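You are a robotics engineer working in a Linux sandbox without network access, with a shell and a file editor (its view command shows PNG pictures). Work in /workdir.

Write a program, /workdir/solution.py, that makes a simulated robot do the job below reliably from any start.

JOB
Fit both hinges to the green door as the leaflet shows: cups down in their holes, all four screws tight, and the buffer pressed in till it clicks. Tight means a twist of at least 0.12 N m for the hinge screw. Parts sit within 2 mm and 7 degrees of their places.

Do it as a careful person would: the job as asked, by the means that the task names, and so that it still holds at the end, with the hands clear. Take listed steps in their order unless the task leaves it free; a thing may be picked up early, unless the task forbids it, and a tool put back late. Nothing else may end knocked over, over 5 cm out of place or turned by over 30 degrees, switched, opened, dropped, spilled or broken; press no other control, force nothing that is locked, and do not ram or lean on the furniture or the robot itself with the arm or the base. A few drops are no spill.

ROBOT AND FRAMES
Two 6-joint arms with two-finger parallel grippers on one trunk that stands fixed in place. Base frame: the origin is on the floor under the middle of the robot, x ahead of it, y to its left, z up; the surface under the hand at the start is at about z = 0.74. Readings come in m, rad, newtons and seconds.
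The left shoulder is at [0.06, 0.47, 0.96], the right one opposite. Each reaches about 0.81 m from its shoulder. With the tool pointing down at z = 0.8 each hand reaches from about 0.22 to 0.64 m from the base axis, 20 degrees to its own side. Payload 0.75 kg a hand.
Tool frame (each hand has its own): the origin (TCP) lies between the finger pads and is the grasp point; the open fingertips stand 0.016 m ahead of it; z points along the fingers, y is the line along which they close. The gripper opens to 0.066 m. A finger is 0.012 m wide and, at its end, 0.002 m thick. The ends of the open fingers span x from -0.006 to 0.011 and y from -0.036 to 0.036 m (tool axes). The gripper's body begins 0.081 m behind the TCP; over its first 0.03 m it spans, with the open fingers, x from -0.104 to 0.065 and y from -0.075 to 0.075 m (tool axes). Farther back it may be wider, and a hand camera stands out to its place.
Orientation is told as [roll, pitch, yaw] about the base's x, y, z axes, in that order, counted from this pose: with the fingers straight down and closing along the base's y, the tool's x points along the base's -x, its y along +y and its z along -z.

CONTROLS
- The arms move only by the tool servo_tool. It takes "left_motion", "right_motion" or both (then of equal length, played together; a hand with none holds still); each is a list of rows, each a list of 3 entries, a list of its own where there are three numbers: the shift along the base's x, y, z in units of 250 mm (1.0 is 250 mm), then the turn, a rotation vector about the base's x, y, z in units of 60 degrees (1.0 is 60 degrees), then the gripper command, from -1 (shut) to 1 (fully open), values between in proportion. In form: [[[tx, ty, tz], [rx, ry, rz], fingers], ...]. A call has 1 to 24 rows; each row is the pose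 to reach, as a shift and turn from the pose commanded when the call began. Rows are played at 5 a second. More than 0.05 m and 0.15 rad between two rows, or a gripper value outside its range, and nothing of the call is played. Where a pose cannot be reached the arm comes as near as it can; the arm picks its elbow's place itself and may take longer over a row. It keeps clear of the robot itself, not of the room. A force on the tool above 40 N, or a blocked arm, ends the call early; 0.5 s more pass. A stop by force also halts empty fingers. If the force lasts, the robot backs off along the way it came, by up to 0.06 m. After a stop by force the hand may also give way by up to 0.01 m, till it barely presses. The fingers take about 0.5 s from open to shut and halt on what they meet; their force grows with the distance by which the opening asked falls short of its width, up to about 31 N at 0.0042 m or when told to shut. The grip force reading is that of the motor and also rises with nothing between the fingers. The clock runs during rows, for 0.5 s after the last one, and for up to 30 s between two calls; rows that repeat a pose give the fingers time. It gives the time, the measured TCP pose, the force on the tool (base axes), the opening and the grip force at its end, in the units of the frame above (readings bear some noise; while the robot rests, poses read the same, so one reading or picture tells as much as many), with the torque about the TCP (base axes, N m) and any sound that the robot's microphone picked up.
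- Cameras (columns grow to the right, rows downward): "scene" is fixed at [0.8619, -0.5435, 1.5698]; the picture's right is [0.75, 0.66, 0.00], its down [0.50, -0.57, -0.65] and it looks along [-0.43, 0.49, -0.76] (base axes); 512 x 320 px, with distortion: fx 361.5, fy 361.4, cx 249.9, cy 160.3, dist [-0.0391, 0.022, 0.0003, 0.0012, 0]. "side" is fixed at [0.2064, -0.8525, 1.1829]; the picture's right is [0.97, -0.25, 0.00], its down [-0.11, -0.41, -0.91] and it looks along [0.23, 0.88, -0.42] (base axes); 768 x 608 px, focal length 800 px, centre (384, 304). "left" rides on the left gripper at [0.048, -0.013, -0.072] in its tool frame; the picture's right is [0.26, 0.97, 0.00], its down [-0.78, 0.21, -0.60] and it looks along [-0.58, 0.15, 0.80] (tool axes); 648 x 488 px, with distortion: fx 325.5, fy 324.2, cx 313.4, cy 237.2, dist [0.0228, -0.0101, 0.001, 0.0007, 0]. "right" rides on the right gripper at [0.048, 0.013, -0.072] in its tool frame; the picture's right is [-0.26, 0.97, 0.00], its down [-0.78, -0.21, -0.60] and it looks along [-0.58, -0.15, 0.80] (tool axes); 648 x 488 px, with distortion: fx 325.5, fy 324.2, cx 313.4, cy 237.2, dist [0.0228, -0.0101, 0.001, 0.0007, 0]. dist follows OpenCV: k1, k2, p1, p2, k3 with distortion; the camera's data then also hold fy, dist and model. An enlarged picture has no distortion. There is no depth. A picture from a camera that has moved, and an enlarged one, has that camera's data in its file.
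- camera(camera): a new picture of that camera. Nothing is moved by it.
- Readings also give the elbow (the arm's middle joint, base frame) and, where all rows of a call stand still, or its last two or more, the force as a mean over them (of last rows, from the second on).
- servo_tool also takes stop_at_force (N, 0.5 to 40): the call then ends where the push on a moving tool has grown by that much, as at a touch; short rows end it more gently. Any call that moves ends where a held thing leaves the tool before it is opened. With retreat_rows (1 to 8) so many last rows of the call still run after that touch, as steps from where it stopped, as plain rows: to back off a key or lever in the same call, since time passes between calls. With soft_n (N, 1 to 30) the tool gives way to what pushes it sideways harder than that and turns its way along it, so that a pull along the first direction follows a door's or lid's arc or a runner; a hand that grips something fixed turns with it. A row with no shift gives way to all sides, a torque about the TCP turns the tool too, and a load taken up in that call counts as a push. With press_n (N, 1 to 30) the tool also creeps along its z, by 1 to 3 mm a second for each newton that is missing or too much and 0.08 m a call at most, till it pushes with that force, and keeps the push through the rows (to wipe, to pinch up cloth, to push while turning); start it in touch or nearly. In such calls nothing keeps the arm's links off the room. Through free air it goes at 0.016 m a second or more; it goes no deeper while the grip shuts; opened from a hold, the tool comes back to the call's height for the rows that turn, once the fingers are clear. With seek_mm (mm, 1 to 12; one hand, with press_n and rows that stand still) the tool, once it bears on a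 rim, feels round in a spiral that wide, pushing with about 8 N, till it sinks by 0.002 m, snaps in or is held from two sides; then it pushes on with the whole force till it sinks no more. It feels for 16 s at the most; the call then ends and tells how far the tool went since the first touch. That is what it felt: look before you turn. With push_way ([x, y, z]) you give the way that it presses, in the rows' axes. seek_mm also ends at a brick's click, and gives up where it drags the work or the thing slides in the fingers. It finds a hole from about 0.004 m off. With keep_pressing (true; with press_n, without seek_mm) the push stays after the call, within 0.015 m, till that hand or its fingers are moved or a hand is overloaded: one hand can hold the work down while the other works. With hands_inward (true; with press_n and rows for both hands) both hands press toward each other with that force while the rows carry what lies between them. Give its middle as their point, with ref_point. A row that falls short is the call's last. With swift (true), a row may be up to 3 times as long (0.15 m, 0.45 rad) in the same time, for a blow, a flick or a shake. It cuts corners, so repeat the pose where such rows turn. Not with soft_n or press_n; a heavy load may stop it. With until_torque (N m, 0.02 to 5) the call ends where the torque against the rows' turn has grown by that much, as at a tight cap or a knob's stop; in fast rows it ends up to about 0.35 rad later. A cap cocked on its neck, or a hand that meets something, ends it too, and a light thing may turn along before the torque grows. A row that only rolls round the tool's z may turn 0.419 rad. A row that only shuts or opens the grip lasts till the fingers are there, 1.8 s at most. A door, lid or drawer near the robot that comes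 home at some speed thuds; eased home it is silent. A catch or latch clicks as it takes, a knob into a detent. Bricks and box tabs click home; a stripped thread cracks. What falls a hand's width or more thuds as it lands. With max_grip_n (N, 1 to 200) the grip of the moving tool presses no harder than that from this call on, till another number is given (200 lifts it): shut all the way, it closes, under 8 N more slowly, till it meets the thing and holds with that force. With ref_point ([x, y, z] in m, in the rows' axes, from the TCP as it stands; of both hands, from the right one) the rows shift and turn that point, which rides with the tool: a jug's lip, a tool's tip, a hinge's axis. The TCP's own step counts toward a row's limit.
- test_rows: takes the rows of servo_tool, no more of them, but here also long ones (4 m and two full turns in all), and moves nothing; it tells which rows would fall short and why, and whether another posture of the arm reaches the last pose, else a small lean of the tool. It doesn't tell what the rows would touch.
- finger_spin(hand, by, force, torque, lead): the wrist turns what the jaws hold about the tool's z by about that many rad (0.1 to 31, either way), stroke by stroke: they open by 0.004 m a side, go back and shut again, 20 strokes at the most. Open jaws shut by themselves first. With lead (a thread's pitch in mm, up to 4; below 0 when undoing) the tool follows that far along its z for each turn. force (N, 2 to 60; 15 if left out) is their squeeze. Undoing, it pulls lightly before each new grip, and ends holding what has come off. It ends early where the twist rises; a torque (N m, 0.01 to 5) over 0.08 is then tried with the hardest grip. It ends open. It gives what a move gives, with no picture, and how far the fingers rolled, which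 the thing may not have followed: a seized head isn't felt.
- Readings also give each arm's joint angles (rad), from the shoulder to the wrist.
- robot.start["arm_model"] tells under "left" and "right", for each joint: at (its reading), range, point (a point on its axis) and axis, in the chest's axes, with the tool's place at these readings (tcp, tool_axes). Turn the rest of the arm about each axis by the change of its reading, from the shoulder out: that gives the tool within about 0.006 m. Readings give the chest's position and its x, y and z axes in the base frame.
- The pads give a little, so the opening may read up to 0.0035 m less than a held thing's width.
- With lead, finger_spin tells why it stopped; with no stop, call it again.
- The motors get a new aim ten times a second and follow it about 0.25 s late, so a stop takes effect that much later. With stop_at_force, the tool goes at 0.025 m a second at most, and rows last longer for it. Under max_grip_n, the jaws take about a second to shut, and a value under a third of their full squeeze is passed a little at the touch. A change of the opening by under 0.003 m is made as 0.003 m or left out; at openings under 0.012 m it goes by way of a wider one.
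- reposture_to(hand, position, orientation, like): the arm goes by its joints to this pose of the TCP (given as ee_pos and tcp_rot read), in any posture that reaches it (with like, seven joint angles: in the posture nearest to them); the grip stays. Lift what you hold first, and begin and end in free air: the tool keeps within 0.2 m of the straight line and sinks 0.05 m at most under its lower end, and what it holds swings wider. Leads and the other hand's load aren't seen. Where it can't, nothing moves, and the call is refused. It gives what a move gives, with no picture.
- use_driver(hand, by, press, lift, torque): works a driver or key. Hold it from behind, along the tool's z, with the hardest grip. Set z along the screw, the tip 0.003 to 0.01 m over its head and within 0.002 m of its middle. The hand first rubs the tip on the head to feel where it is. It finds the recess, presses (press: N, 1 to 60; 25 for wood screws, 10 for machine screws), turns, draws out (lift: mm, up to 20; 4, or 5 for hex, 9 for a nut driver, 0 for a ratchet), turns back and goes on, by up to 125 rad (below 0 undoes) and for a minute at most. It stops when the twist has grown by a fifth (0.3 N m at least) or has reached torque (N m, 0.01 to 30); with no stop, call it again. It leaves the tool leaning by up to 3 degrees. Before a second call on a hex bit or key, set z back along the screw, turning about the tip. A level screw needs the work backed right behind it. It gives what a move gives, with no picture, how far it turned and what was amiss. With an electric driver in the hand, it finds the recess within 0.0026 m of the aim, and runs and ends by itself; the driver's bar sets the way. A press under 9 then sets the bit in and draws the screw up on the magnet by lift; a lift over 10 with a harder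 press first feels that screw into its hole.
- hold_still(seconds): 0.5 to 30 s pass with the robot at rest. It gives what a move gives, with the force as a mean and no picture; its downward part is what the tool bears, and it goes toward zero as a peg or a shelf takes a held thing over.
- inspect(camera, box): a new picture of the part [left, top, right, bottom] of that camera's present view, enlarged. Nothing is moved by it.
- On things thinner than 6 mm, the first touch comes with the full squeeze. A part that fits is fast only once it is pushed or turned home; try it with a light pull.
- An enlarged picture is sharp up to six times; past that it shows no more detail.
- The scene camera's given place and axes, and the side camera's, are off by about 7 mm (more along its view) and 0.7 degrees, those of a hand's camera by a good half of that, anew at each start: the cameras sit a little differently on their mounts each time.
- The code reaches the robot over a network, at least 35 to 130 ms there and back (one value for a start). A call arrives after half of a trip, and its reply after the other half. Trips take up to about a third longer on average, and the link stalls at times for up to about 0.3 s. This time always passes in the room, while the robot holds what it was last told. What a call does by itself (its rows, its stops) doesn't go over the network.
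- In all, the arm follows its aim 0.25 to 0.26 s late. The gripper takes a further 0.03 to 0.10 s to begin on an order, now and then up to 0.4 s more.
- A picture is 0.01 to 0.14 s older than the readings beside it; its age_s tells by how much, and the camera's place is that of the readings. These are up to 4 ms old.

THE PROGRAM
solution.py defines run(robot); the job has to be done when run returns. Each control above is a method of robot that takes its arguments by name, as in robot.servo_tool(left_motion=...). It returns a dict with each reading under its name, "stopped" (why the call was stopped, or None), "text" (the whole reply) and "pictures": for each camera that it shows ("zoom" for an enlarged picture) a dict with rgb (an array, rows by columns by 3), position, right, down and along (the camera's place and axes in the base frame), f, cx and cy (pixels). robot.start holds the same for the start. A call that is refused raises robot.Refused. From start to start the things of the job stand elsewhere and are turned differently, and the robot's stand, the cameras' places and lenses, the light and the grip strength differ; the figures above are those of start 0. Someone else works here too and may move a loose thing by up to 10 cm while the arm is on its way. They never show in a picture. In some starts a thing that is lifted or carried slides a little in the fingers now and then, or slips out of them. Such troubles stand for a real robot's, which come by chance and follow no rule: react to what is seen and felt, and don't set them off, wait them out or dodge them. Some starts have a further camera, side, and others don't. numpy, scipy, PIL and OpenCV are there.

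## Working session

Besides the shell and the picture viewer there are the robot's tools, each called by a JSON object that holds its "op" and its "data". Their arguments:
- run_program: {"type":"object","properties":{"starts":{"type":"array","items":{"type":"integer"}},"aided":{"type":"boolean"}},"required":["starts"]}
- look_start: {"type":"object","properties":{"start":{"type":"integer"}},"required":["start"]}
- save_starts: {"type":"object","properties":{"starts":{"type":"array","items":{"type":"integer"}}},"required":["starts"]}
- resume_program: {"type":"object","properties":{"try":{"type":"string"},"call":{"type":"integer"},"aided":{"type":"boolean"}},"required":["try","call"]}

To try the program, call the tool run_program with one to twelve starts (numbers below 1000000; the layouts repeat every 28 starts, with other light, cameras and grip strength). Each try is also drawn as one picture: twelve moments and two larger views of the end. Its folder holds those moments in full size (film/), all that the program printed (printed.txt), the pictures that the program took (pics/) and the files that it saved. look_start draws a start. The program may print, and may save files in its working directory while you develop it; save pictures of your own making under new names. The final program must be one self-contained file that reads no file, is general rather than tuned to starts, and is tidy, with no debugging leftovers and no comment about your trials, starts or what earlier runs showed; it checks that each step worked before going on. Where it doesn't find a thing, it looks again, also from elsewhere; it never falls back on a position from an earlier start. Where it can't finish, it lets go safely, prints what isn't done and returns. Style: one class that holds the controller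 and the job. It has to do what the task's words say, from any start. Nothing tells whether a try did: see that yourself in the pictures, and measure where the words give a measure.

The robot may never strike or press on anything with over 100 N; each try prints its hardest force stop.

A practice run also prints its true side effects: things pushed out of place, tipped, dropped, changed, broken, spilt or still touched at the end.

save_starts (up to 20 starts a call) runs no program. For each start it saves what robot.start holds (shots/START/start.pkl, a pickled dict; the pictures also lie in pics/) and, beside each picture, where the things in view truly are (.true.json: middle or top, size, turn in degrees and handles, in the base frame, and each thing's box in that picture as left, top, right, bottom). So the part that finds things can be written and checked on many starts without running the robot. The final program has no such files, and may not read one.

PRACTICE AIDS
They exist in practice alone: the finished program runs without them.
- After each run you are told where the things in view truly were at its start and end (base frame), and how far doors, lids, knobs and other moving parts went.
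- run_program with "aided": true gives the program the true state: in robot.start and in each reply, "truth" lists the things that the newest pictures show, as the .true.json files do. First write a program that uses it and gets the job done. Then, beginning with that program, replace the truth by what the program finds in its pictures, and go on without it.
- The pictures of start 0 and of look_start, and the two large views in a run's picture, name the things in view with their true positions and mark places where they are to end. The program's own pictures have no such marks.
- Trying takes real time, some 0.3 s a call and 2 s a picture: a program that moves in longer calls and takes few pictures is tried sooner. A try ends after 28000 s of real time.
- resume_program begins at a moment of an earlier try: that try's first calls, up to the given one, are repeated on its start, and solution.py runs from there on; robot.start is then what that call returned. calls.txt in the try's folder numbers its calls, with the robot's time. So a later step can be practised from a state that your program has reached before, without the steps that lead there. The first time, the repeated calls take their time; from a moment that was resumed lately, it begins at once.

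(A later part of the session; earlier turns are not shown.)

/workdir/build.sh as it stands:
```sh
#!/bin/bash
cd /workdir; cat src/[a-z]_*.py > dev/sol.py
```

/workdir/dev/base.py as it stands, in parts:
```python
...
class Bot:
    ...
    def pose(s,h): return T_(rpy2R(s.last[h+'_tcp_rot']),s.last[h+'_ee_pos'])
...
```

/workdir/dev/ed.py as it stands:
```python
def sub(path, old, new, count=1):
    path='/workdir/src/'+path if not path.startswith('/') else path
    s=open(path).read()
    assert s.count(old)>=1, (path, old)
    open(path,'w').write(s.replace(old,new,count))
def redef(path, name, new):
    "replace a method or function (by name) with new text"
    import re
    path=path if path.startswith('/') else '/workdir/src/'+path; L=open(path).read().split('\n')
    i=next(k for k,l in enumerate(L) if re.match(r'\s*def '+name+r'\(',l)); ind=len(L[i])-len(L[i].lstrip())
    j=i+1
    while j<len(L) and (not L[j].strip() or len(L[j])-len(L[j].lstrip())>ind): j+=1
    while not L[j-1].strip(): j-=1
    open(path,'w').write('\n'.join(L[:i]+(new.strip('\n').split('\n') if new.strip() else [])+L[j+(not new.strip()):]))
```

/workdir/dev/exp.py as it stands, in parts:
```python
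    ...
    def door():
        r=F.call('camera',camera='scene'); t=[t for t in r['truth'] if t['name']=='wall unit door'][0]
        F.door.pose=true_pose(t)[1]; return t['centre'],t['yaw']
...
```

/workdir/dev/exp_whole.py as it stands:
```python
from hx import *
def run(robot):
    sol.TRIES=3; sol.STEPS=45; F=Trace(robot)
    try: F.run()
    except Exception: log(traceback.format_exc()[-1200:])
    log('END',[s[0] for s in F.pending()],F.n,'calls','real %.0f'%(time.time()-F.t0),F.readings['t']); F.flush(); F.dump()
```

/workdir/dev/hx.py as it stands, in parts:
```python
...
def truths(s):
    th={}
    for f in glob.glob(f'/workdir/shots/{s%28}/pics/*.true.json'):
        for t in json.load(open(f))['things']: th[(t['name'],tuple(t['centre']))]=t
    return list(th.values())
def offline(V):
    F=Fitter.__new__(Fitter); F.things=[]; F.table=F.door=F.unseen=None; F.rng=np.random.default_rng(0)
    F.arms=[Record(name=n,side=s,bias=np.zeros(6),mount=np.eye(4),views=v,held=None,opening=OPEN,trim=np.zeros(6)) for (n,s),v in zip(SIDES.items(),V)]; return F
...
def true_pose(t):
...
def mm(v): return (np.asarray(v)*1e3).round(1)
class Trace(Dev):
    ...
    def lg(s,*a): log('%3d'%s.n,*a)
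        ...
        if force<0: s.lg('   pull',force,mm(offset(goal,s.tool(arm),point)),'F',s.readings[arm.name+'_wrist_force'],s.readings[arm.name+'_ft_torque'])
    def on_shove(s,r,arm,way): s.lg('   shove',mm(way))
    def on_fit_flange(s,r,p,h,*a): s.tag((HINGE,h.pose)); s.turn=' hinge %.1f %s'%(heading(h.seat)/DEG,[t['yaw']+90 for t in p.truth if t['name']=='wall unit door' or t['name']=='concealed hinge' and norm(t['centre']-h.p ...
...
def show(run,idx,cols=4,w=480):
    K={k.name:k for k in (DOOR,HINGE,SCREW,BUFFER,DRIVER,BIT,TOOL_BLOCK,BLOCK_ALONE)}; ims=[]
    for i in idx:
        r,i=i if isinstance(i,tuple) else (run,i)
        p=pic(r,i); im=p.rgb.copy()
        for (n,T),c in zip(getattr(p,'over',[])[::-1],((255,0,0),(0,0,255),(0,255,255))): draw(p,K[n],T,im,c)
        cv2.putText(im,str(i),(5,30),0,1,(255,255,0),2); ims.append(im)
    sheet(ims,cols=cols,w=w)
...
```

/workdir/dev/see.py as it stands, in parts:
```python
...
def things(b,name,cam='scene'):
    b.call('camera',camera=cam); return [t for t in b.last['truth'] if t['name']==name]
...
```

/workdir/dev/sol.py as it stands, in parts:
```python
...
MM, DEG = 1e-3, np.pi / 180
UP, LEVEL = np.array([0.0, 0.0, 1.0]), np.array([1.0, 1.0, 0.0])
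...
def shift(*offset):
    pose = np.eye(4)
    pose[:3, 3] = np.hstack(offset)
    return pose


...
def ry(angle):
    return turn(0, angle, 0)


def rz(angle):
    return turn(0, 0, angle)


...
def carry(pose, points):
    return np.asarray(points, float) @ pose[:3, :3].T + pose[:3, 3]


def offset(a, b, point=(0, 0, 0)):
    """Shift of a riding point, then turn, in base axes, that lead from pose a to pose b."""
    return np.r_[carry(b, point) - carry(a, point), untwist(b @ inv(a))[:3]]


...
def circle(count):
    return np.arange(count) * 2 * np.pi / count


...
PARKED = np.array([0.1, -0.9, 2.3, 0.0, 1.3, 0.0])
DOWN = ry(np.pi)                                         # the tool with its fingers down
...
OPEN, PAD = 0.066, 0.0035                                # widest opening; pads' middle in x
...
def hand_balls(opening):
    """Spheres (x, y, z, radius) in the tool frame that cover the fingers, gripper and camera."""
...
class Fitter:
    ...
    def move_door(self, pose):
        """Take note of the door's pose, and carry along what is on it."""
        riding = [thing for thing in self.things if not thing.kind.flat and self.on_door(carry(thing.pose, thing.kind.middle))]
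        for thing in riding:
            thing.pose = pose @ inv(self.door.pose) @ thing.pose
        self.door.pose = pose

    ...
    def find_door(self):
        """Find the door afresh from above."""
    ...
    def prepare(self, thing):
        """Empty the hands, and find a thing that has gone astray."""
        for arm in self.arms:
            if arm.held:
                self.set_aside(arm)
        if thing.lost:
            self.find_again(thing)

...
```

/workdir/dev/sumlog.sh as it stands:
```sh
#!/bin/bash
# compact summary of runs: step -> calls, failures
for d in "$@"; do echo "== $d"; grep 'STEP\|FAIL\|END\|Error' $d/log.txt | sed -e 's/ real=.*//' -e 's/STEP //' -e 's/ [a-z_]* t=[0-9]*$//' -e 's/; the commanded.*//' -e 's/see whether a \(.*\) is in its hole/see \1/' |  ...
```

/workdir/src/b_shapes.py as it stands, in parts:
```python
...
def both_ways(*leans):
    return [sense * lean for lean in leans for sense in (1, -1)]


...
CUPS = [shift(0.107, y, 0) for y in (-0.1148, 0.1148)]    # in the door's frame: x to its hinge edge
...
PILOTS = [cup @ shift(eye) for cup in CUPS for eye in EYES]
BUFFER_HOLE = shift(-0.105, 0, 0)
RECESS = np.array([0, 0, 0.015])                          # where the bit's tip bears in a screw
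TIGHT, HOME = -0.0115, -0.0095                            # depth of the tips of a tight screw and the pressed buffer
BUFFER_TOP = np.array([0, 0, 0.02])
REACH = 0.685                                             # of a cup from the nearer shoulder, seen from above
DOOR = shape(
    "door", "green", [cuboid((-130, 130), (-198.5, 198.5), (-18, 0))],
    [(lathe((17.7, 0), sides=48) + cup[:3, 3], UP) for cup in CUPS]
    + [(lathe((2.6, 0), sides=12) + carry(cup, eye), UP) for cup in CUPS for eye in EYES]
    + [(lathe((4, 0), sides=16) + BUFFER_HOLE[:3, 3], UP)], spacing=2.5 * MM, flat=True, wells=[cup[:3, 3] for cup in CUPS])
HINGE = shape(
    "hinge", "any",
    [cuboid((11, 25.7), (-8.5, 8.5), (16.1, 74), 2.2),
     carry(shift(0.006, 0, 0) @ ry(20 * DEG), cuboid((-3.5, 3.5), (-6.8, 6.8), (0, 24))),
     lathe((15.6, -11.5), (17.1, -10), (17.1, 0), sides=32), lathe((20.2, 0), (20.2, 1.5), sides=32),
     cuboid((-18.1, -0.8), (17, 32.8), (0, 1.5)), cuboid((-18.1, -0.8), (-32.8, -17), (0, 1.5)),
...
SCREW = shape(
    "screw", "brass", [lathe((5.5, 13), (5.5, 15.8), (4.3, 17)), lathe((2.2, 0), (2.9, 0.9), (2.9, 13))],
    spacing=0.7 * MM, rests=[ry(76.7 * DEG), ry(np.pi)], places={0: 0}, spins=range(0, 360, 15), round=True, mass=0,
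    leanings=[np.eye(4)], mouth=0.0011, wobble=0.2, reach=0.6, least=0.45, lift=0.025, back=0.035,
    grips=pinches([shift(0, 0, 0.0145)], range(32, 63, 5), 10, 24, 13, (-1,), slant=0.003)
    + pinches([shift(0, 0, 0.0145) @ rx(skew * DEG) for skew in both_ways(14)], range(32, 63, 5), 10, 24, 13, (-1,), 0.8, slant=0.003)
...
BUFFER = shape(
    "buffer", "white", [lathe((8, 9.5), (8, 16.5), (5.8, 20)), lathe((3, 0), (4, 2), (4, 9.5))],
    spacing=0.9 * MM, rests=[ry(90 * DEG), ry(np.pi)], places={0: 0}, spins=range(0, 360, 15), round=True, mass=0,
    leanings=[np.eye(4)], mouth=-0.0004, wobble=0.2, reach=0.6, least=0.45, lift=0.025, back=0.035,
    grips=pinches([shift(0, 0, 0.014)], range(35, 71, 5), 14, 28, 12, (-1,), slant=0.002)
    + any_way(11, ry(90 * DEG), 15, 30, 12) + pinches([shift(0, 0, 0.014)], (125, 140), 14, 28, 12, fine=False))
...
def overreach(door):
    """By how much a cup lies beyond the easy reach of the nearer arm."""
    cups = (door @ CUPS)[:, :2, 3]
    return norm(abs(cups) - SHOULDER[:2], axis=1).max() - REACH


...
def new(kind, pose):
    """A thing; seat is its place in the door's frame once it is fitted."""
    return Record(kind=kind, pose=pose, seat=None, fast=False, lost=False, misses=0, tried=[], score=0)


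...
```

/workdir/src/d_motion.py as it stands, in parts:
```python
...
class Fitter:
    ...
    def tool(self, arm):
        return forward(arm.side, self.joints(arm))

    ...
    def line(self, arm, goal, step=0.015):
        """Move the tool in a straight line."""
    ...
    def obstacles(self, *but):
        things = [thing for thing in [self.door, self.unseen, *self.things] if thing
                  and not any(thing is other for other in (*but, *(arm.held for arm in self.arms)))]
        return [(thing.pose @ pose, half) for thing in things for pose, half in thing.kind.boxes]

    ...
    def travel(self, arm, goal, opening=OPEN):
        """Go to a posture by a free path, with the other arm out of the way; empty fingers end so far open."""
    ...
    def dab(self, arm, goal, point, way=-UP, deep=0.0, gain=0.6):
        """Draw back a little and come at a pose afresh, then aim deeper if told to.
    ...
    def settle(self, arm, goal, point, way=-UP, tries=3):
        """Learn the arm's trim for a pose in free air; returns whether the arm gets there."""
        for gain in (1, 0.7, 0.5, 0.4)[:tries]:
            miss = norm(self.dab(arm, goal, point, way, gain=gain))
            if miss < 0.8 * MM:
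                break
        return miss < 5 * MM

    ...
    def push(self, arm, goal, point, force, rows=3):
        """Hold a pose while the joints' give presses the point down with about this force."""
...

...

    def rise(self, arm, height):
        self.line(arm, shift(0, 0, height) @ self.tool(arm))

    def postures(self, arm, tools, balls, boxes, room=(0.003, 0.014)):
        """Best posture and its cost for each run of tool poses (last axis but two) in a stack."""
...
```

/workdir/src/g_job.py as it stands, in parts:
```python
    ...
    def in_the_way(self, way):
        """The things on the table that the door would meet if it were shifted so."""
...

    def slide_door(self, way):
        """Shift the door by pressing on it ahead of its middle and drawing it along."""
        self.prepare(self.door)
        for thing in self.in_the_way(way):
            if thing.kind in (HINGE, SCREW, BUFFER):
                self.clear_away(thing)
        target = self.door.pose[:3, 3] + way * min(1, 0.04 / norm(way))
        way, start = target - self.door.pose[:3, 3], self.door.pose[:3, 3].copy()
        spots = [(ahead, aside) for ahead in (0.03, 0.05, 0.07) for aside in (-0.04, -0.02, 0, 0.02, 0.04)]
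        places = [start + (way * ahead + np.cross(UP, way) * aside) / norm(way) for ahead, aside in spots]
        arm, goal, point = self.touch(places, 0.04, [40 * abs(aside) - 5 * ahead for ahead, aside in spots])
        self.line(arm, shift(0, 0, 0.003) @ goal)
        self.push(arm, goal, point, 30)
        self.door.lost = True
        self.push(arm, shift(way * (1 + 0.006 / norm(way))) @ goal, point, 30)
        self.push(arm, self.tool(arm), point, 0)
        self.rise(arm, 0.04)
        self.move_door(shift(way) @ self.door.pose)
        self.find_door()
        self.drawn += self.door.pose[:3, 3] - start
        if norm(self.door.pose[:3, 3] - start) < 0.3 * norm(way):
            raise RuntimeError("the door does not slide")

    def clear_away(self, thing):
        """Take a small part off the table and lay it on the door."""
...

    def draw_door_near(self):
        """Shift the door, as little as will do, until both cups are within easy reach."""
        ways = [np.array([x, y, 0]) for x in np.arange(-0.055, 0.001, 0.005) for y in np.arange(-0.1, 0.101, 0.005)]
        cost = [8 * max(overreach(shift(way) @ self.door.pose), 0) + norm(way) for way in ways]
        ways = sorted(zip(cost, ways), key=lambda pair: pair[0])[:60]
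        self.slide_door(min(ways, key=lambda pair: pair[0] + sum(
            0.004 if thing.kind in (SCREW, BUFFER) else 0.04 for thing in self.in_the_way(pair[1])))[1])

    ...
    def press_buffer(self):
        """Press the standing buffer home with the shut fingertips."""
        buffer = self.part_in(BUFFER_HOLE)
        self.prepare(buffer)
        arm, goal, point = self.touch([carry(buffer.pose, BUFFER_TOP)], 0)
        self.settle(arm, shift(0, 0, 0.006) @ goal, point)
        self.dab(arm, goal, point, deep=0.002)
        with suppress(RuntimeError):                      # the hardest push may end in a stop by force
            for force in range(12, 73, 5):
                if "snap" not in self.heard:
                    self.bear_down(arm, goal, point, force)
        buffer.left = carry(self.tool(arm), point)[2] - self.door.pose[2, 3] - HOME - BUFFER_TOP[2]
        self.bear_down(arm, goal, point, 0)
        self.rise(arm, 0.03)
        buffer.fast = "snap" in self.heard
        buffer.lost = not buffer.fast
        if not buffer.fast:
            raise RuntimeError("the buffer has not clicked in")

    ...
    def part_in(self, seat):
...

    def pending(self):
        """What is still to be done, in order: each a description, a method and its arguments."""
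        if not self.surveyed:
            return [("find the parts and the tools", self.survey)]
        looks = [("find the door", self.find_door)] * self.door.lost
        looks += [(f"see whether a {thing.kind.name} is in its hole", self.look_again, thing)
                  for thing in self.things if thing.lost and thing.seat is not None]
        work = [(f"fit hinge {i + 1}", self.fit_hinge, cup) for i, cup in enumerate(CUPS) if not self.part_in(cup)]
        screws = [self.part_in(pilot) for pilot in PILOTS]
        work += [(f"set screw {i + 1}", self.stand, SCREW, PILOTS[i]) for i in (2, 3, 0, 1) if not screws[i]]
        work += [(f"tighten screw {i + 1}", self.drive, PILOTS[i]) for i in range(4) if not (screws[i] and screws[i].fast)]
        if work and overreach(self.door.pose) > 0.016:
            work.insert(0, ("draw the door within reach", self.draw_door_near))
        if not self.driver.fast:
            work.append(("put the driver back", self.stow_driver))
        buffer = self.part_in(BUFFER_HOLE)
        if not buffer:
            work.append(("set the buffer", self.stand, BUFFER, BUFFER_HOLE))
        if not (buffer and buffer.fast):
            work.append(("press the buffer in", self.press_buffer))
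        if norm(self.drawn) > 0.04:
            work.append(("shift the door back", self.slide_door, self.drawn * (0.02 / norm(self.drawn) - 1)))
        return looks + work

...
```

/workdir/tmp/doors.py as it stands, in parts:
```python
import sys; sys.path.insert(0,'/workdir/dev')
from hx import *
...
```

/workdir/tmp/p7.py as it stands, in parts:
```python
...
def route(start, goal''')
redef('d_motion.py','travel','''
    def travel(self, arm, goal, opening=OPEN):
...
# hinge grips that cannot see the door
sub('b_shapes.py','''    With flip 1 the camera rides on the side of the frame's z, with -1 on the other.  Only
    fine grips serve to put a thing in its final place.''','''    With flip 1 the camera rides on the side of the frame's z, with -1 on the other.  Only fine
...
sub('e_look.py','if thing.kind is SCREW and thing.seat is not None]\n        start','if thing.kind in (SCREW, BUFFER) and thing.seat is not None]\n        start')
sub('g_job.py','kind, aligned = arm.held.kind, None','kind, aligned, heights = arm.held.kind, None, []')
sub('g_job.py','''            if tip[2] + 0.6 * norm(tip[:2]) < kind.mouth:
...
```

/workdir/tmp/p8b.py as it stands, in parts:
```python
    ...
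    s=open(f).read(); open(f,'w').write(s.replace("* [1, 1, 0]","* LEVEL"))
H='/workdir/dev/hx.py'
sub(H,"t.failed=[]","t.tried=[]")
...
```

```bash
cd /workdir; cat > tmp/e1.py <<'E'
import sys; sys.path.insert(0,'/workdir/dev')
from ed import *
redef('b_shapes.py','touches','''
def touches():
    """Tool poses that rest the lowest edge of the shut fingertips on the origin."""
    result = []
    for lean in both_ways(8, 16, 24, 32, 40) + [0, 48]:
        point = np.array([PAD + 0.005 * np.sign(lean), 0, 0.016])
        result += [Record(tool=rz(azimuth) @ DOWN @ ry(-lean * DEG) @ shift(-point), point=point, cost=abs(lean) / 60)
                   for azimuth in circle(16)]
    return result
''')
sub('b_shapes.py','BUFFER_HOLE = shift(-0.105, 0, 0)\n','''BUFFER_HOLE = shift(-0.105, 0, 0)
PUSHES = [cup[:3, 3] - 0.008 * UP for cup in CUPS] + [      # where a fingertip can push the door through its middle
    np.array([x, y, -0.011]) for x, y in ((-0.146, 0), (0, -0.2145), (0, 0.2145))]
''')
redef('g_job.py','touch','''
    def plan_touch(self, place, way=0 * UP):
        """The best way for shut fingertips to come down on a place and go on from there."""
        options = touches()
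        tools = np.array([[shift(place + step) @ option.tool for step in (0 * UP, 0.035 * UP, way)] for option in options])
        boxes = self.obstacles(self.door, *(thing for thing in self.things if thing.kind is BUFFER and thing.seat is not None))
        joints, cost = map(np.array, zip(*(self.postures(arm, tools, hand_balls(0), boxes) for arm in self.arms)))
        cost += [option.cost for option in options]
        a, k = np.unravel_index(cost.argmin(), cost.shape)
        return Record(cost=cost[a, k], arm=self.arms[a], goal=tools[k, 0], point=options[k].point, above=joints[a, k, 1])

    def touch(self, place, way=0 * UP):
        """Bring shut fingertips over a place; returns the arm, its pose at the place and the tool's point."""
        plan = self.plan_touch(place, way)
        if not np.isfinite(plan.cost):
            raise RuntimeError("no fingertip reaches the place to be pressed")
        self.travel(plan.arm, plan.above, 0)
        return plan.arm, plan.goal, plan.point
''')
redef('g_job.py','slide_door','''
    def choose_push(self, misfit):
        """Where and by how much to push the door first, so that one or two pushes leave the least misfit."""
        pushes = [(carry(self.door.pose, at), self.door.pose[:3, :3] @ (-at * LEVEL / norm(at[:2])))
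                  for at in PUSHES if not self.part_in(shift(at))]
        pushes = [(place, way) for place, way in pushes if np.isfinite(self.plan_touch(place, 0.02 * way).cost)]
        lengths = np.arange(0, 0.086, 0.005)
        plans = [(8 * max(misfit(a * first + b * second), 0) + a + b + 0.01 * (b > 0), place, a * first)
                 for place, first in pushes for _, second in pushes for a in lengths[2:] for b in lengths if b <= a]
        if not plans:
            raise RuntimeError("no fingertip reaches a place to push the door")
        return min(sorted(plans, key=lambda plan: plan[0])[:60], key=lambda plan: plan[0] + sum(
            0.004 if thing.kind in (SCREW, BUFFER) else 0.04 for thing in self.in_the_way(plan[2])))[1:]

    def slide_door(self, misfit):
        """Push the door, in a cup's hole or at an edge, to where some misfit of its shift is gone."""
        self.prepare(self.door)
        place, way = self.choose_push(misfit)
        for thing in self.in_the_way(way):
            if thing.kind in (HINGE, SCREW, BUFFER):
                self.clear_away(thing)
        start, stroke = self.door.pose[:3, 3].copy(), way * (1 + 0.012 / norm(way))
        arm, goal, point = self.touch(place, stroke)
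        self.line(arm, shift(0, 0, 0.018) @ goal)
        self.settle(arm, shift(0, 0, 0.018) @ goal, point, tries=2)
        self.door.lost = True
        if self.dab(arm, goal, point, gain=0)[2] < 0.005:
            self.plough(arm, goal, point, stroke)
            self.move_door(shift(way) @ self.door.pose)
        self.rise(arm, 0.04)
        self.find_door()
        self.drawn += self.door.pose[:3, 3] - start
        if norm(self.door.pose[:3, 3] - start) < 0.3 * norm(way):
            raise RuntimeError("the door does not slide")
''')
redef('g_job.py','draw_door_near','''
    def draw_door_near(self):
        self.slide_door(lambda way: overreach(shift(way) @ self.door.pose))

    def push_door_back(self):
        self.slide_door(lambda way: norm(self.drawn + way) - 0.025)
''')
sub('g_job.py','self.slide_door, self.drawn * (0.02 / norm(self.drawn) - 1)))','self.push_door_back))')
sub('g_job.py','self.touch([carry(buffer.pose, BUFFER_TOP)], 0)','self.touch(carry(buffer.pose, BUFFER_TOP))')
sub('d_motion.py','    def rise(self','''    def plough(self, arm, goal, point, way):
        """Move the tool's point along a way from a pose, aiming ever farther ahead while something holds it back."""
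        along, lead = way / norm(way), 0 * UP
        for _ in range(int(norm(way) / 0.008) + 12):
            rest = way - offset(goal, self.tool(arm), point)[:3]
            if rest @ along < 0.002:
                break
            lead = lead + along * min(rest @ along, 0.008) + np.clip((rest - along * (rest @ along)) / 2, -0.003, 0.003)
            lead[2] = max(lead[2], -0.008)
            self.push(arm, shift(lead) @ goal, point, 0, rows=1)
        self.push(arm, shift(-0.004 * along) @ self.tool(arm), point, 0)

    def rise(self''')
E
python3 tmp/e1.py; ./build.sh; cat > tmp/t1.py <<'E'
import sys; sys.path.insert(0,'/workdir/dev')
from hx import *
for o in touches()[-17:-14:2]+touches()[:1]+touches()[16:17]:
    b=hand_balls(0); h=carry(o.tool,b[:,:3])[:,2]-b[:,3]; print(o.point,o.tool[:3,0].round(2),o.tool[:3,2].round(2),mm(h[:36].min()),mm(h[36:].min()))
for s,dp in ((2,None),(20,None),(22,None),(8,None),(25,(.555,-.1)),(0,None),(19,None)):
    F=offline([[],[]]); F.joints=lambda arm:PARKED; F.drawn=np.zeros(3)
    for t in truths(s):
        K,T=true_pose(t)
        if K is DOOR: F.door=new(K,T)
        elif K is not None: F.things.append(new(K,T))
    if dp: F.door=new(DOOR,shift(*dp,.758))
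    for i in range(5):
        t0=time.time()
        if overreach(F.door.pose)>.01 and not any(t.seat is not None for t in F.things): m=lambda way: overreach(shift(way)@F.door.pose)
        elif norm(F.drawn)>.04:
            F.things+=[Record(**{**vars(new(HINGE,F.door.pose@c)),'seat':c}) for c in CUPS if not F.part_in(c)]
            m=lambda way: norm(F.drawn+way)-.025
        else: break
        place,way=F.choose_push(m); p=F.plan_touch(place,way*(1+.012/norm(way)))
        print(s,mm(place),mm(way),'%.2f'%p.cost,p.arm.name,p.goal[:3,2].round(2),[t.kind.name for t in F.in_the_way(way)],'%.1f s'%(time.time()-t0))
        for t in F.in_the_way(way):
            if t.kind in (SCREW,BUFFER): F.things=[u for u in F.things if u is not t]
        F.move_door(shift(way)@F.door.pose); F.drawn+=way
E
python3 tmp/t1.py
```

```text
[0.   0.   0.02] [-0.92  0.38 -0.  ] [ 0. -0. -1.] 0.8 66.0
[0.01 0.   0.02] [-0.62 -0.26 -0.74] [ 0.69  0.28 -0.67] 0.8 14.9
[0.01 0.   0.02] [-0.99  0.   -0.14] [ 0.14  0.   -0.99] 0.9 65.0
[-0.    0.    0.02] [-0.99  0.    0.14] [-0.14  0.   -0.99] 0.9 64.0
2 [612.  214.8 750. ] [-23.9 -25.6   0. ] 0.72 left [ 0.38 -0.16 -0.91] ['screw', 'screw'] 0.3 s
20 [612.   14.8 750. ] [-34.1 -36.6   0. ] 2.74 left [ 0.53 -0.53 -0.67] ['screw'] 0.3 s
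20 [ 324.9 -136.6  747. ] [30.  0.  0.] 0.53 right [ 0.  0. -1.] [] 0.3 s
22 [ 612.  -214.8  750. ] [-23.9  25.6   0. ] 0.72 right [ 0.38  0.16 -0.91] [] 0.3 s
8 [ 712.  -164.8  750. ] [-58.   62.2   0. ] 2.74 right [ 0.69  0.28 -0.67] ['hinge', 'screw', 'screw'] 0.2 s
8 [654. 127. 750.] [-10.2 -11.    0. ] 1.53 left [ 0.59 -0.25 -0.77] ['hinge'] 0.2 s
8 [536.8 215.7 747. ] [  0. -45.   0.] 0.72 left [ 0. -0. -1.] [] 0.3 s
8 [390.8 -43.8 747. ] [45.  0.  0.] 0.73 right [ 0.1   0.1  -0.99] [] 0.3 s
25 [ 662.  -214.8  750. ] [-51.1  54.9   0. ] 0.96 right [ 0.49  0.2  -0.85] [] 0.3 s
25 [357.9 -45.1 747. ] [35.  0.  0.] 0.58 right [ 0.  0. -1.] [] 0.3 s
25 [538.9 169.4 747. ] [  0. -35.   0.] 0.83 left [ 0.25 -0.11 -0.96] [] 0.3 s
0 [ 662.  -114.8  750. ] [-10.2  11.    0. ] 1.99 right [ 0.59  0.25 -0.77] [] 0.3 s
0 [651.8 125.8 750. ] [-10.2 -11.    0. ] 1.51 left [ 0.59 -0.25 -0.77] [] 0.3 s
19 [ 662.  -114.8  750. ] [-10.2  11.    0. ] 1.99 right [ 0.59  0.25 -0.77] [] 0.3 s
19 [651.8 125.8 750. ] [-10.2 -11.    0. ] 1.51 left [ 0.59 -0.25 -0.77] ['screw'] 0.3 s
```

```bash
cd /workdir; python3 - <<'E'
import sys; sys.path.insert(0,'/workdir/dev')
from ed import *
sub('/workdir/dev/hx.py',"    def on_shove(","""        if getattr(s,'pl',None): s.lg('   plough',mm(offset(s.pl[0],s.tool(arm),point)[:3]),'lead',mm((goal-s.pl[0])[:3,3]),'F',s.readings[arm.name+'_wrist_force'])
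    def plough(s,arm,goal,point,way):
        s.lg('plough',arm.name,mm(carry(goal,point)),mm(way),goal[:3,2].round(2)); s.pl=(goal,)
        try: super().plough(arm,goal,point,way)
        finally: s.pl=None
    def on_shove(""")
E
cp dev/exp_whole.py dev/exp.py
```

```text
(no output)
```

{"op": "run_program", "data": {"starts": [30,36,48,53], "aided": true}}

```text
start 30: the program ran to its end; ended at 781 s after 329 calls; force stops 0; side effects: none; picture: runs/049_start30/film.png
truly, at the start (base frame, m): concealed hinge middle [0.453, 0.541, 0.783], turned -102.0 degrees; concealed hinge middle [0.668, 0.38, 0.783], turned 52.0 degrees; hinge screw middle [0.357, -0.119, 0.744], turned 70.0 degrees; hinge screw middle [0.35, 0.055, 0.744], turned -74.0 degrees; hinge screw middle [0.418, -0.283, 0.744], turned -140.0 degrees; hinge screw middle [0.351, -0.198, 0.744], turned 66.0 degrees; door buffer middle [0.465, -0.297, 0.748], turned -140.0 degrees; screw block middle [0.445, -0.2, 0.749], turned -90.0 degrees; electric cross screwdriver middle [0.625, -0.215, 0.899], turned -95.0 degrees; way bar (green end pushed in: it drives in; red: o middle [0.62, -0.214, 0.848], slid to 0.005 (shut -0.005, open 0.005); cross screwdriver middle [0.618, -0.298, 0.841], turned -95.0 degrees; electric cross screwdriver shaft middle [0.626, -0.215, 0.795], turned to -0.0 degrees (shut 0.0, open 360.0); wall unit door middle [0.505, 0.1, 0.749], turned -90.0 degrees; tool block middle [0.622, -0.257, 0.775], turned -95.0 degrees
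truly, at the end (base frame, m): concealed hinge middle [0.445, 0.231, 0.781], turned -47.0 degrees; concealed hinge middle [0.584, -0.049, 0.789], turned -92.0 degrees; hinge screw middle [0.385, -0.09, 0.762], turned 47.0 degrees; hinge screw middle [0.439, 0.124, 0.762], turned -52.0 degrees; hinge screw middle [0.418, -0.283, 0.744], turned -140.0 degrees; hinge screw middle [0.351, -0.198, 0.744], turned 66.0 degrees; door buffer middle [0.465, -0.297, 0.748], turned -140.0 degrees; hinge block middle [0.515, 0.41, 0.749], turned -90.0 degrees
truly, parts that move: way bar (green end pushed in: it drives in; red: o slides from -5 (shut) to 5 (open) mm: 5 at the start, 5 to 5 on the way, 5 at the end; electric cross screwdriver shaft turns from 0 (shut) to 360 (open) degrees: -0 at the start, -0 to -0 on the way, -0 at the end
not done: fit hinge 2
not done: set screw 3
not done: set screw 4
not done: set screw 1
not done: set screw 2
not done: tighten screw 1
not done: tighten screw 2
not done: tighten screw 3
not done: tighten screw 4
not done: set the buffer
not done: press the buffer in
not done: shift the door back

start 36: the program ran to its end; ended at 1393 s after 676 calls; force stops 0; side effects: none; picture: runs/049_start36/film.png
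truly, at the start (base frame, m): concealed hinge middle [0.474, 0.224, 0.783], turned 53.0 degrees; concealed hinge middle [0.647, 0.386, 0.783], turned -152.0 degrees; hinge screw middle [0.448, -0.109, 0.744], turned -135.0 degrees; hinge screw middle [0.494, -0.429, 0.744], turned -166.0 degrees; hinge screw middle [0.425, -0.01, 0.744], turned -173.0 degrees; hinge screw middle [0.581, -0.467, 0.744], turned -34.0 degrees; door buffer middle [0.633, -0.388, 0.748], turned 48.0 degrees; wall unit door middle [0.605, -0.05, 0.749], turned -90.0 degrees; hinge block middle [0.615, 0.26, 0.749], turned -90.0 degrees; screw block middle [0.545, -0.35, 0.749], turned -90.0 degrees
truly, at the end (base frame, m): 
truly, parts that move: way bar (green end pushed in: it drives in; red: o slides from -5 (shut) to 5 (open) mm: 5 at the start, 5 to 5 on the way, 5 at the end; electric cross screwdriver shaft turns from 0 (shut) to 360 (open) degrees: -0 at the start, -6388.2 to 0.3 on the way, -6388.2 at the end
not done: set screw 2
not done: tighten screw 2
not done: tighten screw 3
not done: tighten screw 4
not done: set the buffer
not done: press the buffer in
not done: shift the door back

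start 48: the program ran to its end; ended at 1084 s after 522 calls; force stops 0; side effects: none; picture: runs/049_start48/film.png
truly, at the start (base frame, m): concealed hinge middle [0.397, 0.18, 0.789], turned -94.0 degrees; concealed hinge middle [0.414, 0.33, 0.783], turned 93.0 degrees; hinge screw middle [0.344, -0.247, 0.744], turned -159.0 degrees; hinge screw middle [0.487, -0.56, 0.744], turned 161.0 degrees; hinge screw middle [0.605, -0.425, 0.744], turned -85.0 degrees; hinge screw middle [0.581, -0.387, 0.744], turned -64.0 degrees; door buffer middle [0.526, -0.411, 0.748], turned -6.0 degrees; screw block middle [0.445, -0.4, 0.749], turned -90.0 degrees; wall unit door middle [0.505, -0.1, 0.749], turned -90.0 degrees; hinge block middle [0.444, 0.177, 0.749], turned -94.0 degrees; electric cross screwdriver middle [0.708, -0.381, 0.899], turned -88.0 degrees; way bar (green end pushed in: it drives in; red: o middle [0.704, -0.382, 0.848], slid to 0.005 (shut -0.005, open 0.005)
truly, at the end (base frame, m): concealed hinge middle [0.579, -0.255, 0.789], turned -91.0 degrees; concealed hinge middle [0.578, -0.025, 0.789], turned -89.0 degrees; hinge screw middle [0.566, -0.049, 0.755], turned 68.0 degrees; hinge screw middle [0.567, -0.231, 0.755], turned 31.0 degrees; hinge screw middle [0.567, -0.279, 0.755], turned 148.0 degrees; hinge screw middle [0.566, -0.001, 0.755], turned 73.0 degrees; door buffer middle [0.379, -0.305, 0.766], turned -68.0 degrees; screw block middle [0.442, -0.395, 0.749], turned -89.0 degrees
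truly, parts that move: way bar (green end pushed in: it drives in; red: o slides from -5 (shut) to 5 (open) mm: 5 at the start, 5 to 5 on the way, 5 at the end; electric cross screwdriver shaft turns from 0 (shut) to 360 (open) degrees: -0 at the start, -8873.4 to 0.8 on the way, -8873.3 at the end
not done: set the buffer
not done: press the buffer in
not done: shift the door back

start 53: the program ran to its end; ended at 513 s after 217 calls; force stops 0; side effects: none; picture: runs/049_start53/film.png
truly, at the start (base frame, m): concealed hinge middle [0.627, 0.333, 0.783], turned 21.0 degrees; concealed hinge middle [0.697, 0.192, 0.783], turned 60.0 degrees; hinge screw middle [0.601, -0.469, 0.744], turned 30.0 degrees; hinge screw middle [0.643, -0.358, 0.744], turned -99.0 degrees; hinge screw middle [0.542, -0.542, 0.744], turned 143.0 degrees; hinge screw middle [0.586, -0.418, 0.744], turned -118.0 degrees; door buffer middle [0.399, -0.331, 0.748], turned -159.0 degrees; screw block middle [0.495, -0.4, 0.749], turned -90.0 degrees; electric cross screwdriver middle [0.76, -0.363, 0.899], turned -100.0 degrees; cross screwdriver middle [0.746, -0.445, 0.841], turned -100.0 degrees; way bar (green end pushed in: it drives in; red: o middle [0.755, -0.362, 0.848], slid to 0.005 (shut -0.005, open 0.005); wall unit door middle [0.555, -0.1, 0.749], turned -90.0 degrees; electric cross screwdriver shaft middle [0.76, -0.363, 0.795], turned to -0.0 degrees (shut 0.0, open 360.0); tool block middle [0.753, -0.405, 0.775], turned -100.0 degrees
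truly, at the end (base frame, m): concealed hinge middle [0.627, 0.333, 0.783], turned 21.0 degrees; concealed hinge middle [0.641, -0.179, 0.789], turned -85.0 degrees; hinge screw middle [0.601, -0.469, 0.744], turned 30.0 degrees; hinge screw middle [0.643, -0.358, 0.744], turned -99.0 degrees; hinge screw middle [0.542, -0.542, 0.744], turned 143.0 degrees; hinge screw middle [0.586, -0.418, 0.744], turned -118.0 degrees; door buffer middle [0.399, -0.331, 0.748], turned -159.0 degrees; screw block middle [0.495, -0.4, 0.749], turned -90.0 degrees
truly, parts that move: way bar (green end pushed in: it drives in; red: o slides from -5 (shut) to 5 (open) mm: 5 at the start, 5 to 5 on the way, 5 at the end; electric cross screwdriver shaft turns from 0 (shut) to 360 (open) degrees: -0 at the start, -0 to -0 on the way, -0 at the end
not done: fit hinge 2
not done: set screw 3
not done: set screw 4
not done: set screw 1
not done: set screw 2
not done: tighten screw 1
not done: tighten screw 2
not done: tighten screw 3
not done: tighten screw 4
not done: set the buffer
not done: press the buffer in
not done: shift the door back
```

```bash
cd /workdir; dev/sumlog.sh runs/049*
```

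```text
== runs/049_start30
 0 find the parts and the tools| 75 draw the door within reach|147 fit hinge 1|200 fit hinge 2|217 FAIL the hinge left the fingers|218 fit hinge 2|267 FAIL the hinge left the fingers|268 fit hinge 2|326 FAIL the cup does not find its hole|327 fit hinge 2|329 fit hinge 2|END ['fit hinge 2', 'set screw 3', 'set screw 4', 'set screw 1', 'set screw 2', 'tighten screw 1', 'tighten screw 2', 'tighten screw 3', 'tighten scre|
== runs/049_start36
 0 find the parts and the tools| 84 draw the door within reach|189 draw the door within reach|216 fit hinge 1|307 fit hinge 2|337 set screw 3|384 set screw 4|434 set screw 1|467 set screw 2|514 see screw|517 tighten screw 1|545 tighten screw 2|566 FAIL the screw has not gone down|567 see screw|581 set screw 2|645 FAIL no grip brings the screw to its place|646 set screw 2|648 FAIL no grip brings the screw to its place|649 set screw 2|651 FAIL no grip brings the screw to its place|652 set screw 2|674 set screw 2|674 set screw 2|END ['set screw 2', 'tighten screw 2', 'tighten screw 3', 'tighten screw 4', 'set the buffer', 'press the buffer in', 'shift the door back'] 676 calls|
== runs/049_start48
 0 find the parts and the tools| 70 draw the door within reach|124 fit hinge 1|151 fit hinge 2|203 set screw 3|230 set screw 4|258 set screw 1|307 set screw 2|332 tighten screw 1|369 tighten screw 2|389 tighten screw 3|407 tighten screw 4|425 put the driver back|438 set the buffer|438 FAIL no grip brings the buffer to its place|439 set the buffer|485 FAIL the hole is not where it was|486 find the door|490 set the buffer|501 FAIL the hole is not where it was|502 find the door|507 set the buffer|509 set the buffer|519 set the buffer|END ['set the buffer', 'press the buffer in', 'shift the door back'] 522 calls real 1064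 1083.9|
== runs/049_start53
 0 find the parts and the tools| 78 draw the door within reach|108 fit hinge 1|148 FAIL the hinge left the fingers|149 fit hinge 1|207 fit hinge 2|207 FAIL no grip brings the hinge to its place|208 fit hinge 2|212 FAIL no grip brings the hinge to its place|213 fit hinge 2|215 FAIL no grip brings the hinge to its place|216 fit hinge 2|217 fit hinge 2|END ['fit hinge 2', 'set screw 3', 'set screw 4', 'set screw 1', 'set screw 2', 'tighten screw 1', 'tighten screw 2', 'tighten screw 3', 'tighten scre|
```

```bash
cd /workdir; for s in 30 53; do grep -A12 'plough [lr]' runs/049_start$s/log.txt | tr -s ' '| cut -c1-120; grep -m2 ' door True' runs/049_start$s/log.txt; done;  awk '$1>=147' runs/049_start30/log.txt | grep -v ' dab' | tr -s ' ' | cut -c1-200
```

```text
128 plough left [611.9 222.9 750. ] [-35.1 -38.4 0. ] [ 0.38 -0.16 -0.91]
129 plough [-2.7 -3.5 -1.1] lead [-6.3 -5.1 -1.2] F [2.8, -1.4, -0.9]
130 plough [-6.5 -4.5 -4.3] lead [-11.8 -10.9 -0.7] F [6.4, -1.8, -1.8]
131 plough [-7.7 -5.4 -3. ] lead [-16.6 -17.3 1.5] F [6.7, 0.1, -2.5]
132 plough [-8.6 -5.6 -2. ] lead [-21.3 -23.9 3. ] F [7.3, 0.3, -2.3]
133 plough [-11. -7.4 -0.2] lead [-25.7 -30.7 4. ] F [7.6, 1.7, -1.4]
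134 plough [-16.1 -16.4 1.6] lead [-30. -37.6 4.1] F [8.8, 2.0, -2.8]
135 plough [-17.7 -18.4 2.5] lead [-35.1 -43.8 3.3] F [6.9, 2.4, -1.3]
136 plough [-25.3 -32. 2.9] lead [-40.3 -49.9 2.1] F [6.5, 1.3, -0.3]
137 plough [-27.1 -32.3 3.2] lead [-46.7 -54.8 0.6] F [8.4, 2.1, 1.2]
138 plough [-34.9 -41.3 3.4] lead [-52.8 -60.1 -1. ] F [6.9, 1.1, 1.5]
139 plough [-34.8 -40.5 4.4] lead [-32.5 -38.4 3.5] F [-2.4, 1.1, -0.4]
147 door True 0.99 [478.6 76.6] -1.06 pic 33
147 door True 0.99 [478.6  76.6] -1.06 pic 33
147 door True 0.99 [477.6  76.2] -1.08 pic 33
 85 plough right [ 660.7 -218.8 750. ] [-38.7 41.8 0. ] [ 0.49 0.2 -0.85]
 86 plough [-3.9 1.6 -2.4] lead [-5.4 5.9 -0.9] F [4.6, 1.0, -1.8]
 87 plough [-6.4 2.6 -4.6] lead [-10.2 12.4 0.3] F [7.2, 1.1, -1.6]
 88 plough [-9.2 5.7 -2.2] lead [-14.6 19.2 2.6] F [7.2, 0.7, -1.6]
 89 plough [-10.5 7. -1.1] lead [-19. 26.1 3.7] F [8.4, -0.6, -1.8]
 90 plough [-11.6 7.8 0. ] lead [-23.3 32.9 4.2] F [8.2, -1.9, -1.9]
 91 plough [-13.6 10.5 1.3] lead [-27.6 39.9 4.2] F [9.3, -2.6, -1.1]
 92 plough [-26.4 35.3 1.8] lead [-32. 46.7 3.6] F [4.8, 0.6, 0.4]
 93 plough [-27.8 34.8 2.4] lead [-39.1 51. 2.7] F [8.5, 0.9, -1.5]
 94 plough [-30.4 34.5 2.9] lead [-45.8 55.7 1.5] F [8.8, -0.6, -1.7]
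 95 plough [-32.5 35.2 3.8] lead [-51.6 61.2 0. ] F [8.9, -2.2, 0.8]
 96 plough [-33.2 35.8 4. ] lead [-57.1 67.1 -1.9] F [8.2, -2.8, 1.9]
 97 plough [-38.5 43.2 4. ] lead [-62.5 73. -3.8] F [6.1, -4.0, 2.7]
108 door True 0.96 [518.4 -79.3] 5.06 pic 26
108 door True 0.95 [519.8 -78.2] 5.15 pic 26
147 door True 0.99 [478.6 76.6] -1.06 pic 33
147 door True 0.99 [477.6 76.2] -1.08 pic 33
147 STEP fit hinge 1 fit_hinge t=356 real=282
147 grip hinge left fine z [-0.42 0. -0.91] x [ 0.9 0. -0.4] q [ 0. 0.7 1.3 0.3 0.9 -0.8]
152 refine hinge True 0.58 pic 34
158 shut w 17.1
160 hold True 0.59 w 17.1 [ 0.3 -1.7 0.8] [2.5 0.3 0.6] pic 35
163 hold True 0.74 w 17.1 [-0.2 2. 0.2] [2.2 0.7 1.8] pic 36
170 refine hinge True 0.55 pic 37
170 set down
170 grip hinge right fine z [ 0.82 0. -0.57] x [0.6 0. 0.8] q [0.7 0.7 1.6 1.4 0.7 1.2]
176 refine hinge True 0.69 pic 38
182 shut w 17.1
184 hold True 0.74 w 17.1 [0.1 0. 0.3] [ 0.6 0.3 -1.5] pic 39
186 hold True 0.67 w 17.1 [0.2 0.2 0.5] [ 0.7 0.4 -1.7] pic 40
188 door True 0.86 [477.3 77.1] -1.04 pic 41
200 door True 1.00 [477.7 78. ] -1.02 pic 42
200 seated True 0.72 [ 0. -0.4 0.2] [ 0.2 -0.6 0.2] [([0.453, 0.541, 0.783], -102.0, 0), ([0.584, -0.049, 0.789], -92.0, 0), ([0.477, 0.07, 0.749], -92.0, 0)]
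200 STEP fit hinge 2 fit_hinge t=459 real=376
200 grip hinge left fine z [ 0.42 0. -0.91] x [-0.9 0. -0.4] q [-0.3 0.1 2.2 0.4 0.5 -0.9]
206 refine hinge True 0.70 pic 43
211 shut w 17.1
213 hold True 0.75 w 17.1 [ 0. 0.1 -0.3] [-0. 0.4 -0.3] pic 44
216 hold True 0.72 w 17.1 [-0.2 -0.9 0.1] [2.1 0.4 2.3] pic 45
217 FAIL the hinge left the fingers
218 STEP fit hinge 2 fit_hinge t=500 real=408
220 take_aim False
222 examine hinge [540. 218. 775.] False 0.17
224 examine hinge [605. 185. 775.] False 0.20
225 examine hinge [445. 135. 775.] False 0.09
226 examine hinge [745. 345. 757.] True 0.42
228 examine hinge [762. 336. 762.] True 0.50
231 examine hinge [600. 185. 763.] True 0.51
233 examine hinge [631. 198. 767.] True 0.58
233 grip hinge left rough z [ 0.5 -0.87 0. ] x [ 0.9 0.5 -0. ] q [ 0.1 0.8 1.3 1. 1. -1.8]
237 refine hinge True 0.39 pic 55
243 shut w 12.2
245 hold True 0.64 w 12.2 [-0.1 -2.9 -0.6] [ 4.2 0.5 -4.4] pic 56
247 hold True 0.67 w 12.2 [-0.1 -3.8 -0.8] [ 4.2 0.6 -5. ] pic 57
254 refine hinge True 0.61 pic 58
254 set down
254 grip hinge left fine z [ 0.82 0. -0.57] x [0.6 0. 0.8] q [ 0.2 0.8 1.2 0.6 1.3 -2. ]
258 refine hinge True 0.64 pic 59
264 shut w 17.1
266 hold True 0.72 w 17.1 [ 0.2 0.3 -0.4] [ 0.5 0.3 -1.4] pic 60
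267 FAIL the hinge left the fingers
268 STEP fit hinge 2 fit_hinge t=644 real=576
270 take_aim False
272 examine hinge [559. 198. 775.] True 0.64
272 grip hinge left fine z [ 0.71 0. -0.71] x [-0.7 0. -0.7] q [0.1 1. 1. 0.8 1.4 1.1]
276 refine hinge True 0.57 pic 62
281 shut w 17.1
283 hold True 0.74 w 17.1 [ 0.4 0.3 -0.4] [-0.4 -0. 1.2] pic 63
286 hold True 0.86 w 17.1 [ 0.5 -4.4 -0.2] [0.3 0.5 1.6] pic 64
289 door True 0.83 [480.5 77.1] -1.28 pic 65
317 hold True 0.73 w 17.1 [0.3 8.3 0.1] [5.1 0.7 1.6] pic 66
319 hold True 0.70 w 17.1 [0.4 7.8 0.1] [5.5 0.6 0.1] pic 67
326 refine hinge True 0.56 pic 68
326 set down
326 FAIL the cup does not find its hole
327 STEP fit hinge 2 park t=775 real=705
329 STEP fit hinge 2 park t=781 real=708
END ['fit hinge 2', 'set screw 3', 'set screw 4', 'set screw 1', 'set screw 2', 'tighten screw 1', 'tighten screw 2', 'tighten screw 3', 'tighten screw 4', 'set the buffer', 'press the buffer in', 'sh
```

```bash
cd /workdir; awk '$1>=283 && $1<=320' runs/049_start30/log.txt | tr -s ' ' | cut -c1-200; cat tmp/q4.py; ls runs/049*/stop*; python3 - <<'E'
import sys; sys.path.insert(0,'/workdir/dev')
from hx import *
show('049_start30',[44,45,60,61,64,65,66,67],4,480)
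E
```

```text
283 hold True 0.74 w 17.1 [ 0.4 0.3 -0.4] [-0.4 -0. 1.2] pic 63
286 hold True 0.86 w 17.1 [ 0.5 -4.4 -0.2] [0.3 0.5 1.6] pic 64
289 door True 0.83 [480.5 77.1] -1.28 pic 65
291 dab [-0.6 0.5 0.7] deep 0 
292 dab [ 0.1 -2.3 1. ] deep 0 
293 dab [0.6 2. 1.1] deep 0 
294 dab [ 7.8 -0.7 4.5] deep 0.007 
295 dab [ 2.4 -0.6 2.9] deep 0.007 
296 dab [ 0.1 -0.8 3. ] deep 0.007 
297 dab [-0. -1.1 2.6] deep 0.007 
298 dab [ 0.5 -0.2 1.7] deep 0.007 
299 dab [-1.4 -1.9 1.8] deep 0.007 
300 dab [-0.8 0.3 1.9] deep 0.007 
301 dab [1. 0.7 1.2] deep 0.007 
302 dab [-0.4 0. 1.5] deep 0.007 
303 dab [-0.3 0.4 0.8] deep 0.007 
304 dab [-1. -0.5 0.1] deep 0.007 
305 dab [-1.1 -1.4 0.4] deep 0.007 
306 dab [ 0.5 -1.3 1. ] deep 0.007 
307 dab [0.9 1.3 1.2] deep 0.007 
308 dab [0.7 0.6 1.1] deep 0.007 
309 dab [1.1 0.2 0.4] deep 0.007 
310 dab [-1. 0.4 0.8] deep 0.007 
311 dab [-0.2 1. 0.6] deep 0.007 
312 dab [-0.9 -0.1 0.4] deep 0.007 
313 dab [ 0.3 0.8 -0.7] deep 0.007 
317 hold True 0.73 w 17.1 [0.3 8.3 0.1] [5.1 0.7 1.6] pic 66
319 hold True 0.70 w 17.1 [0.4 7.8 0.1] [5.5 0.6 0.1] pic 67
import sys; sys.path.insert(0,"/workdir/dev")
from hx import *
for f in sys.argv[1:]:
    s=load(f); print(f,len(s.path),s.side); print(s.text[:700]); print(s.q0,s.q1); print(s.path.round(2)[:10]); print(mm(clearance(s.side,np.vstack([s.q0,s.q1,s.path]),s.balls,s.boxes)))
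    print(mm(forward(s.side,np.vstack([s.q0,s.q1,s.path[:10]]))[:,:3,3]).tolist())
runs/049_start30/stop217.pkl
runs/049_start30/stop267.pkl
runs/049_start53/stop148.pkl
```

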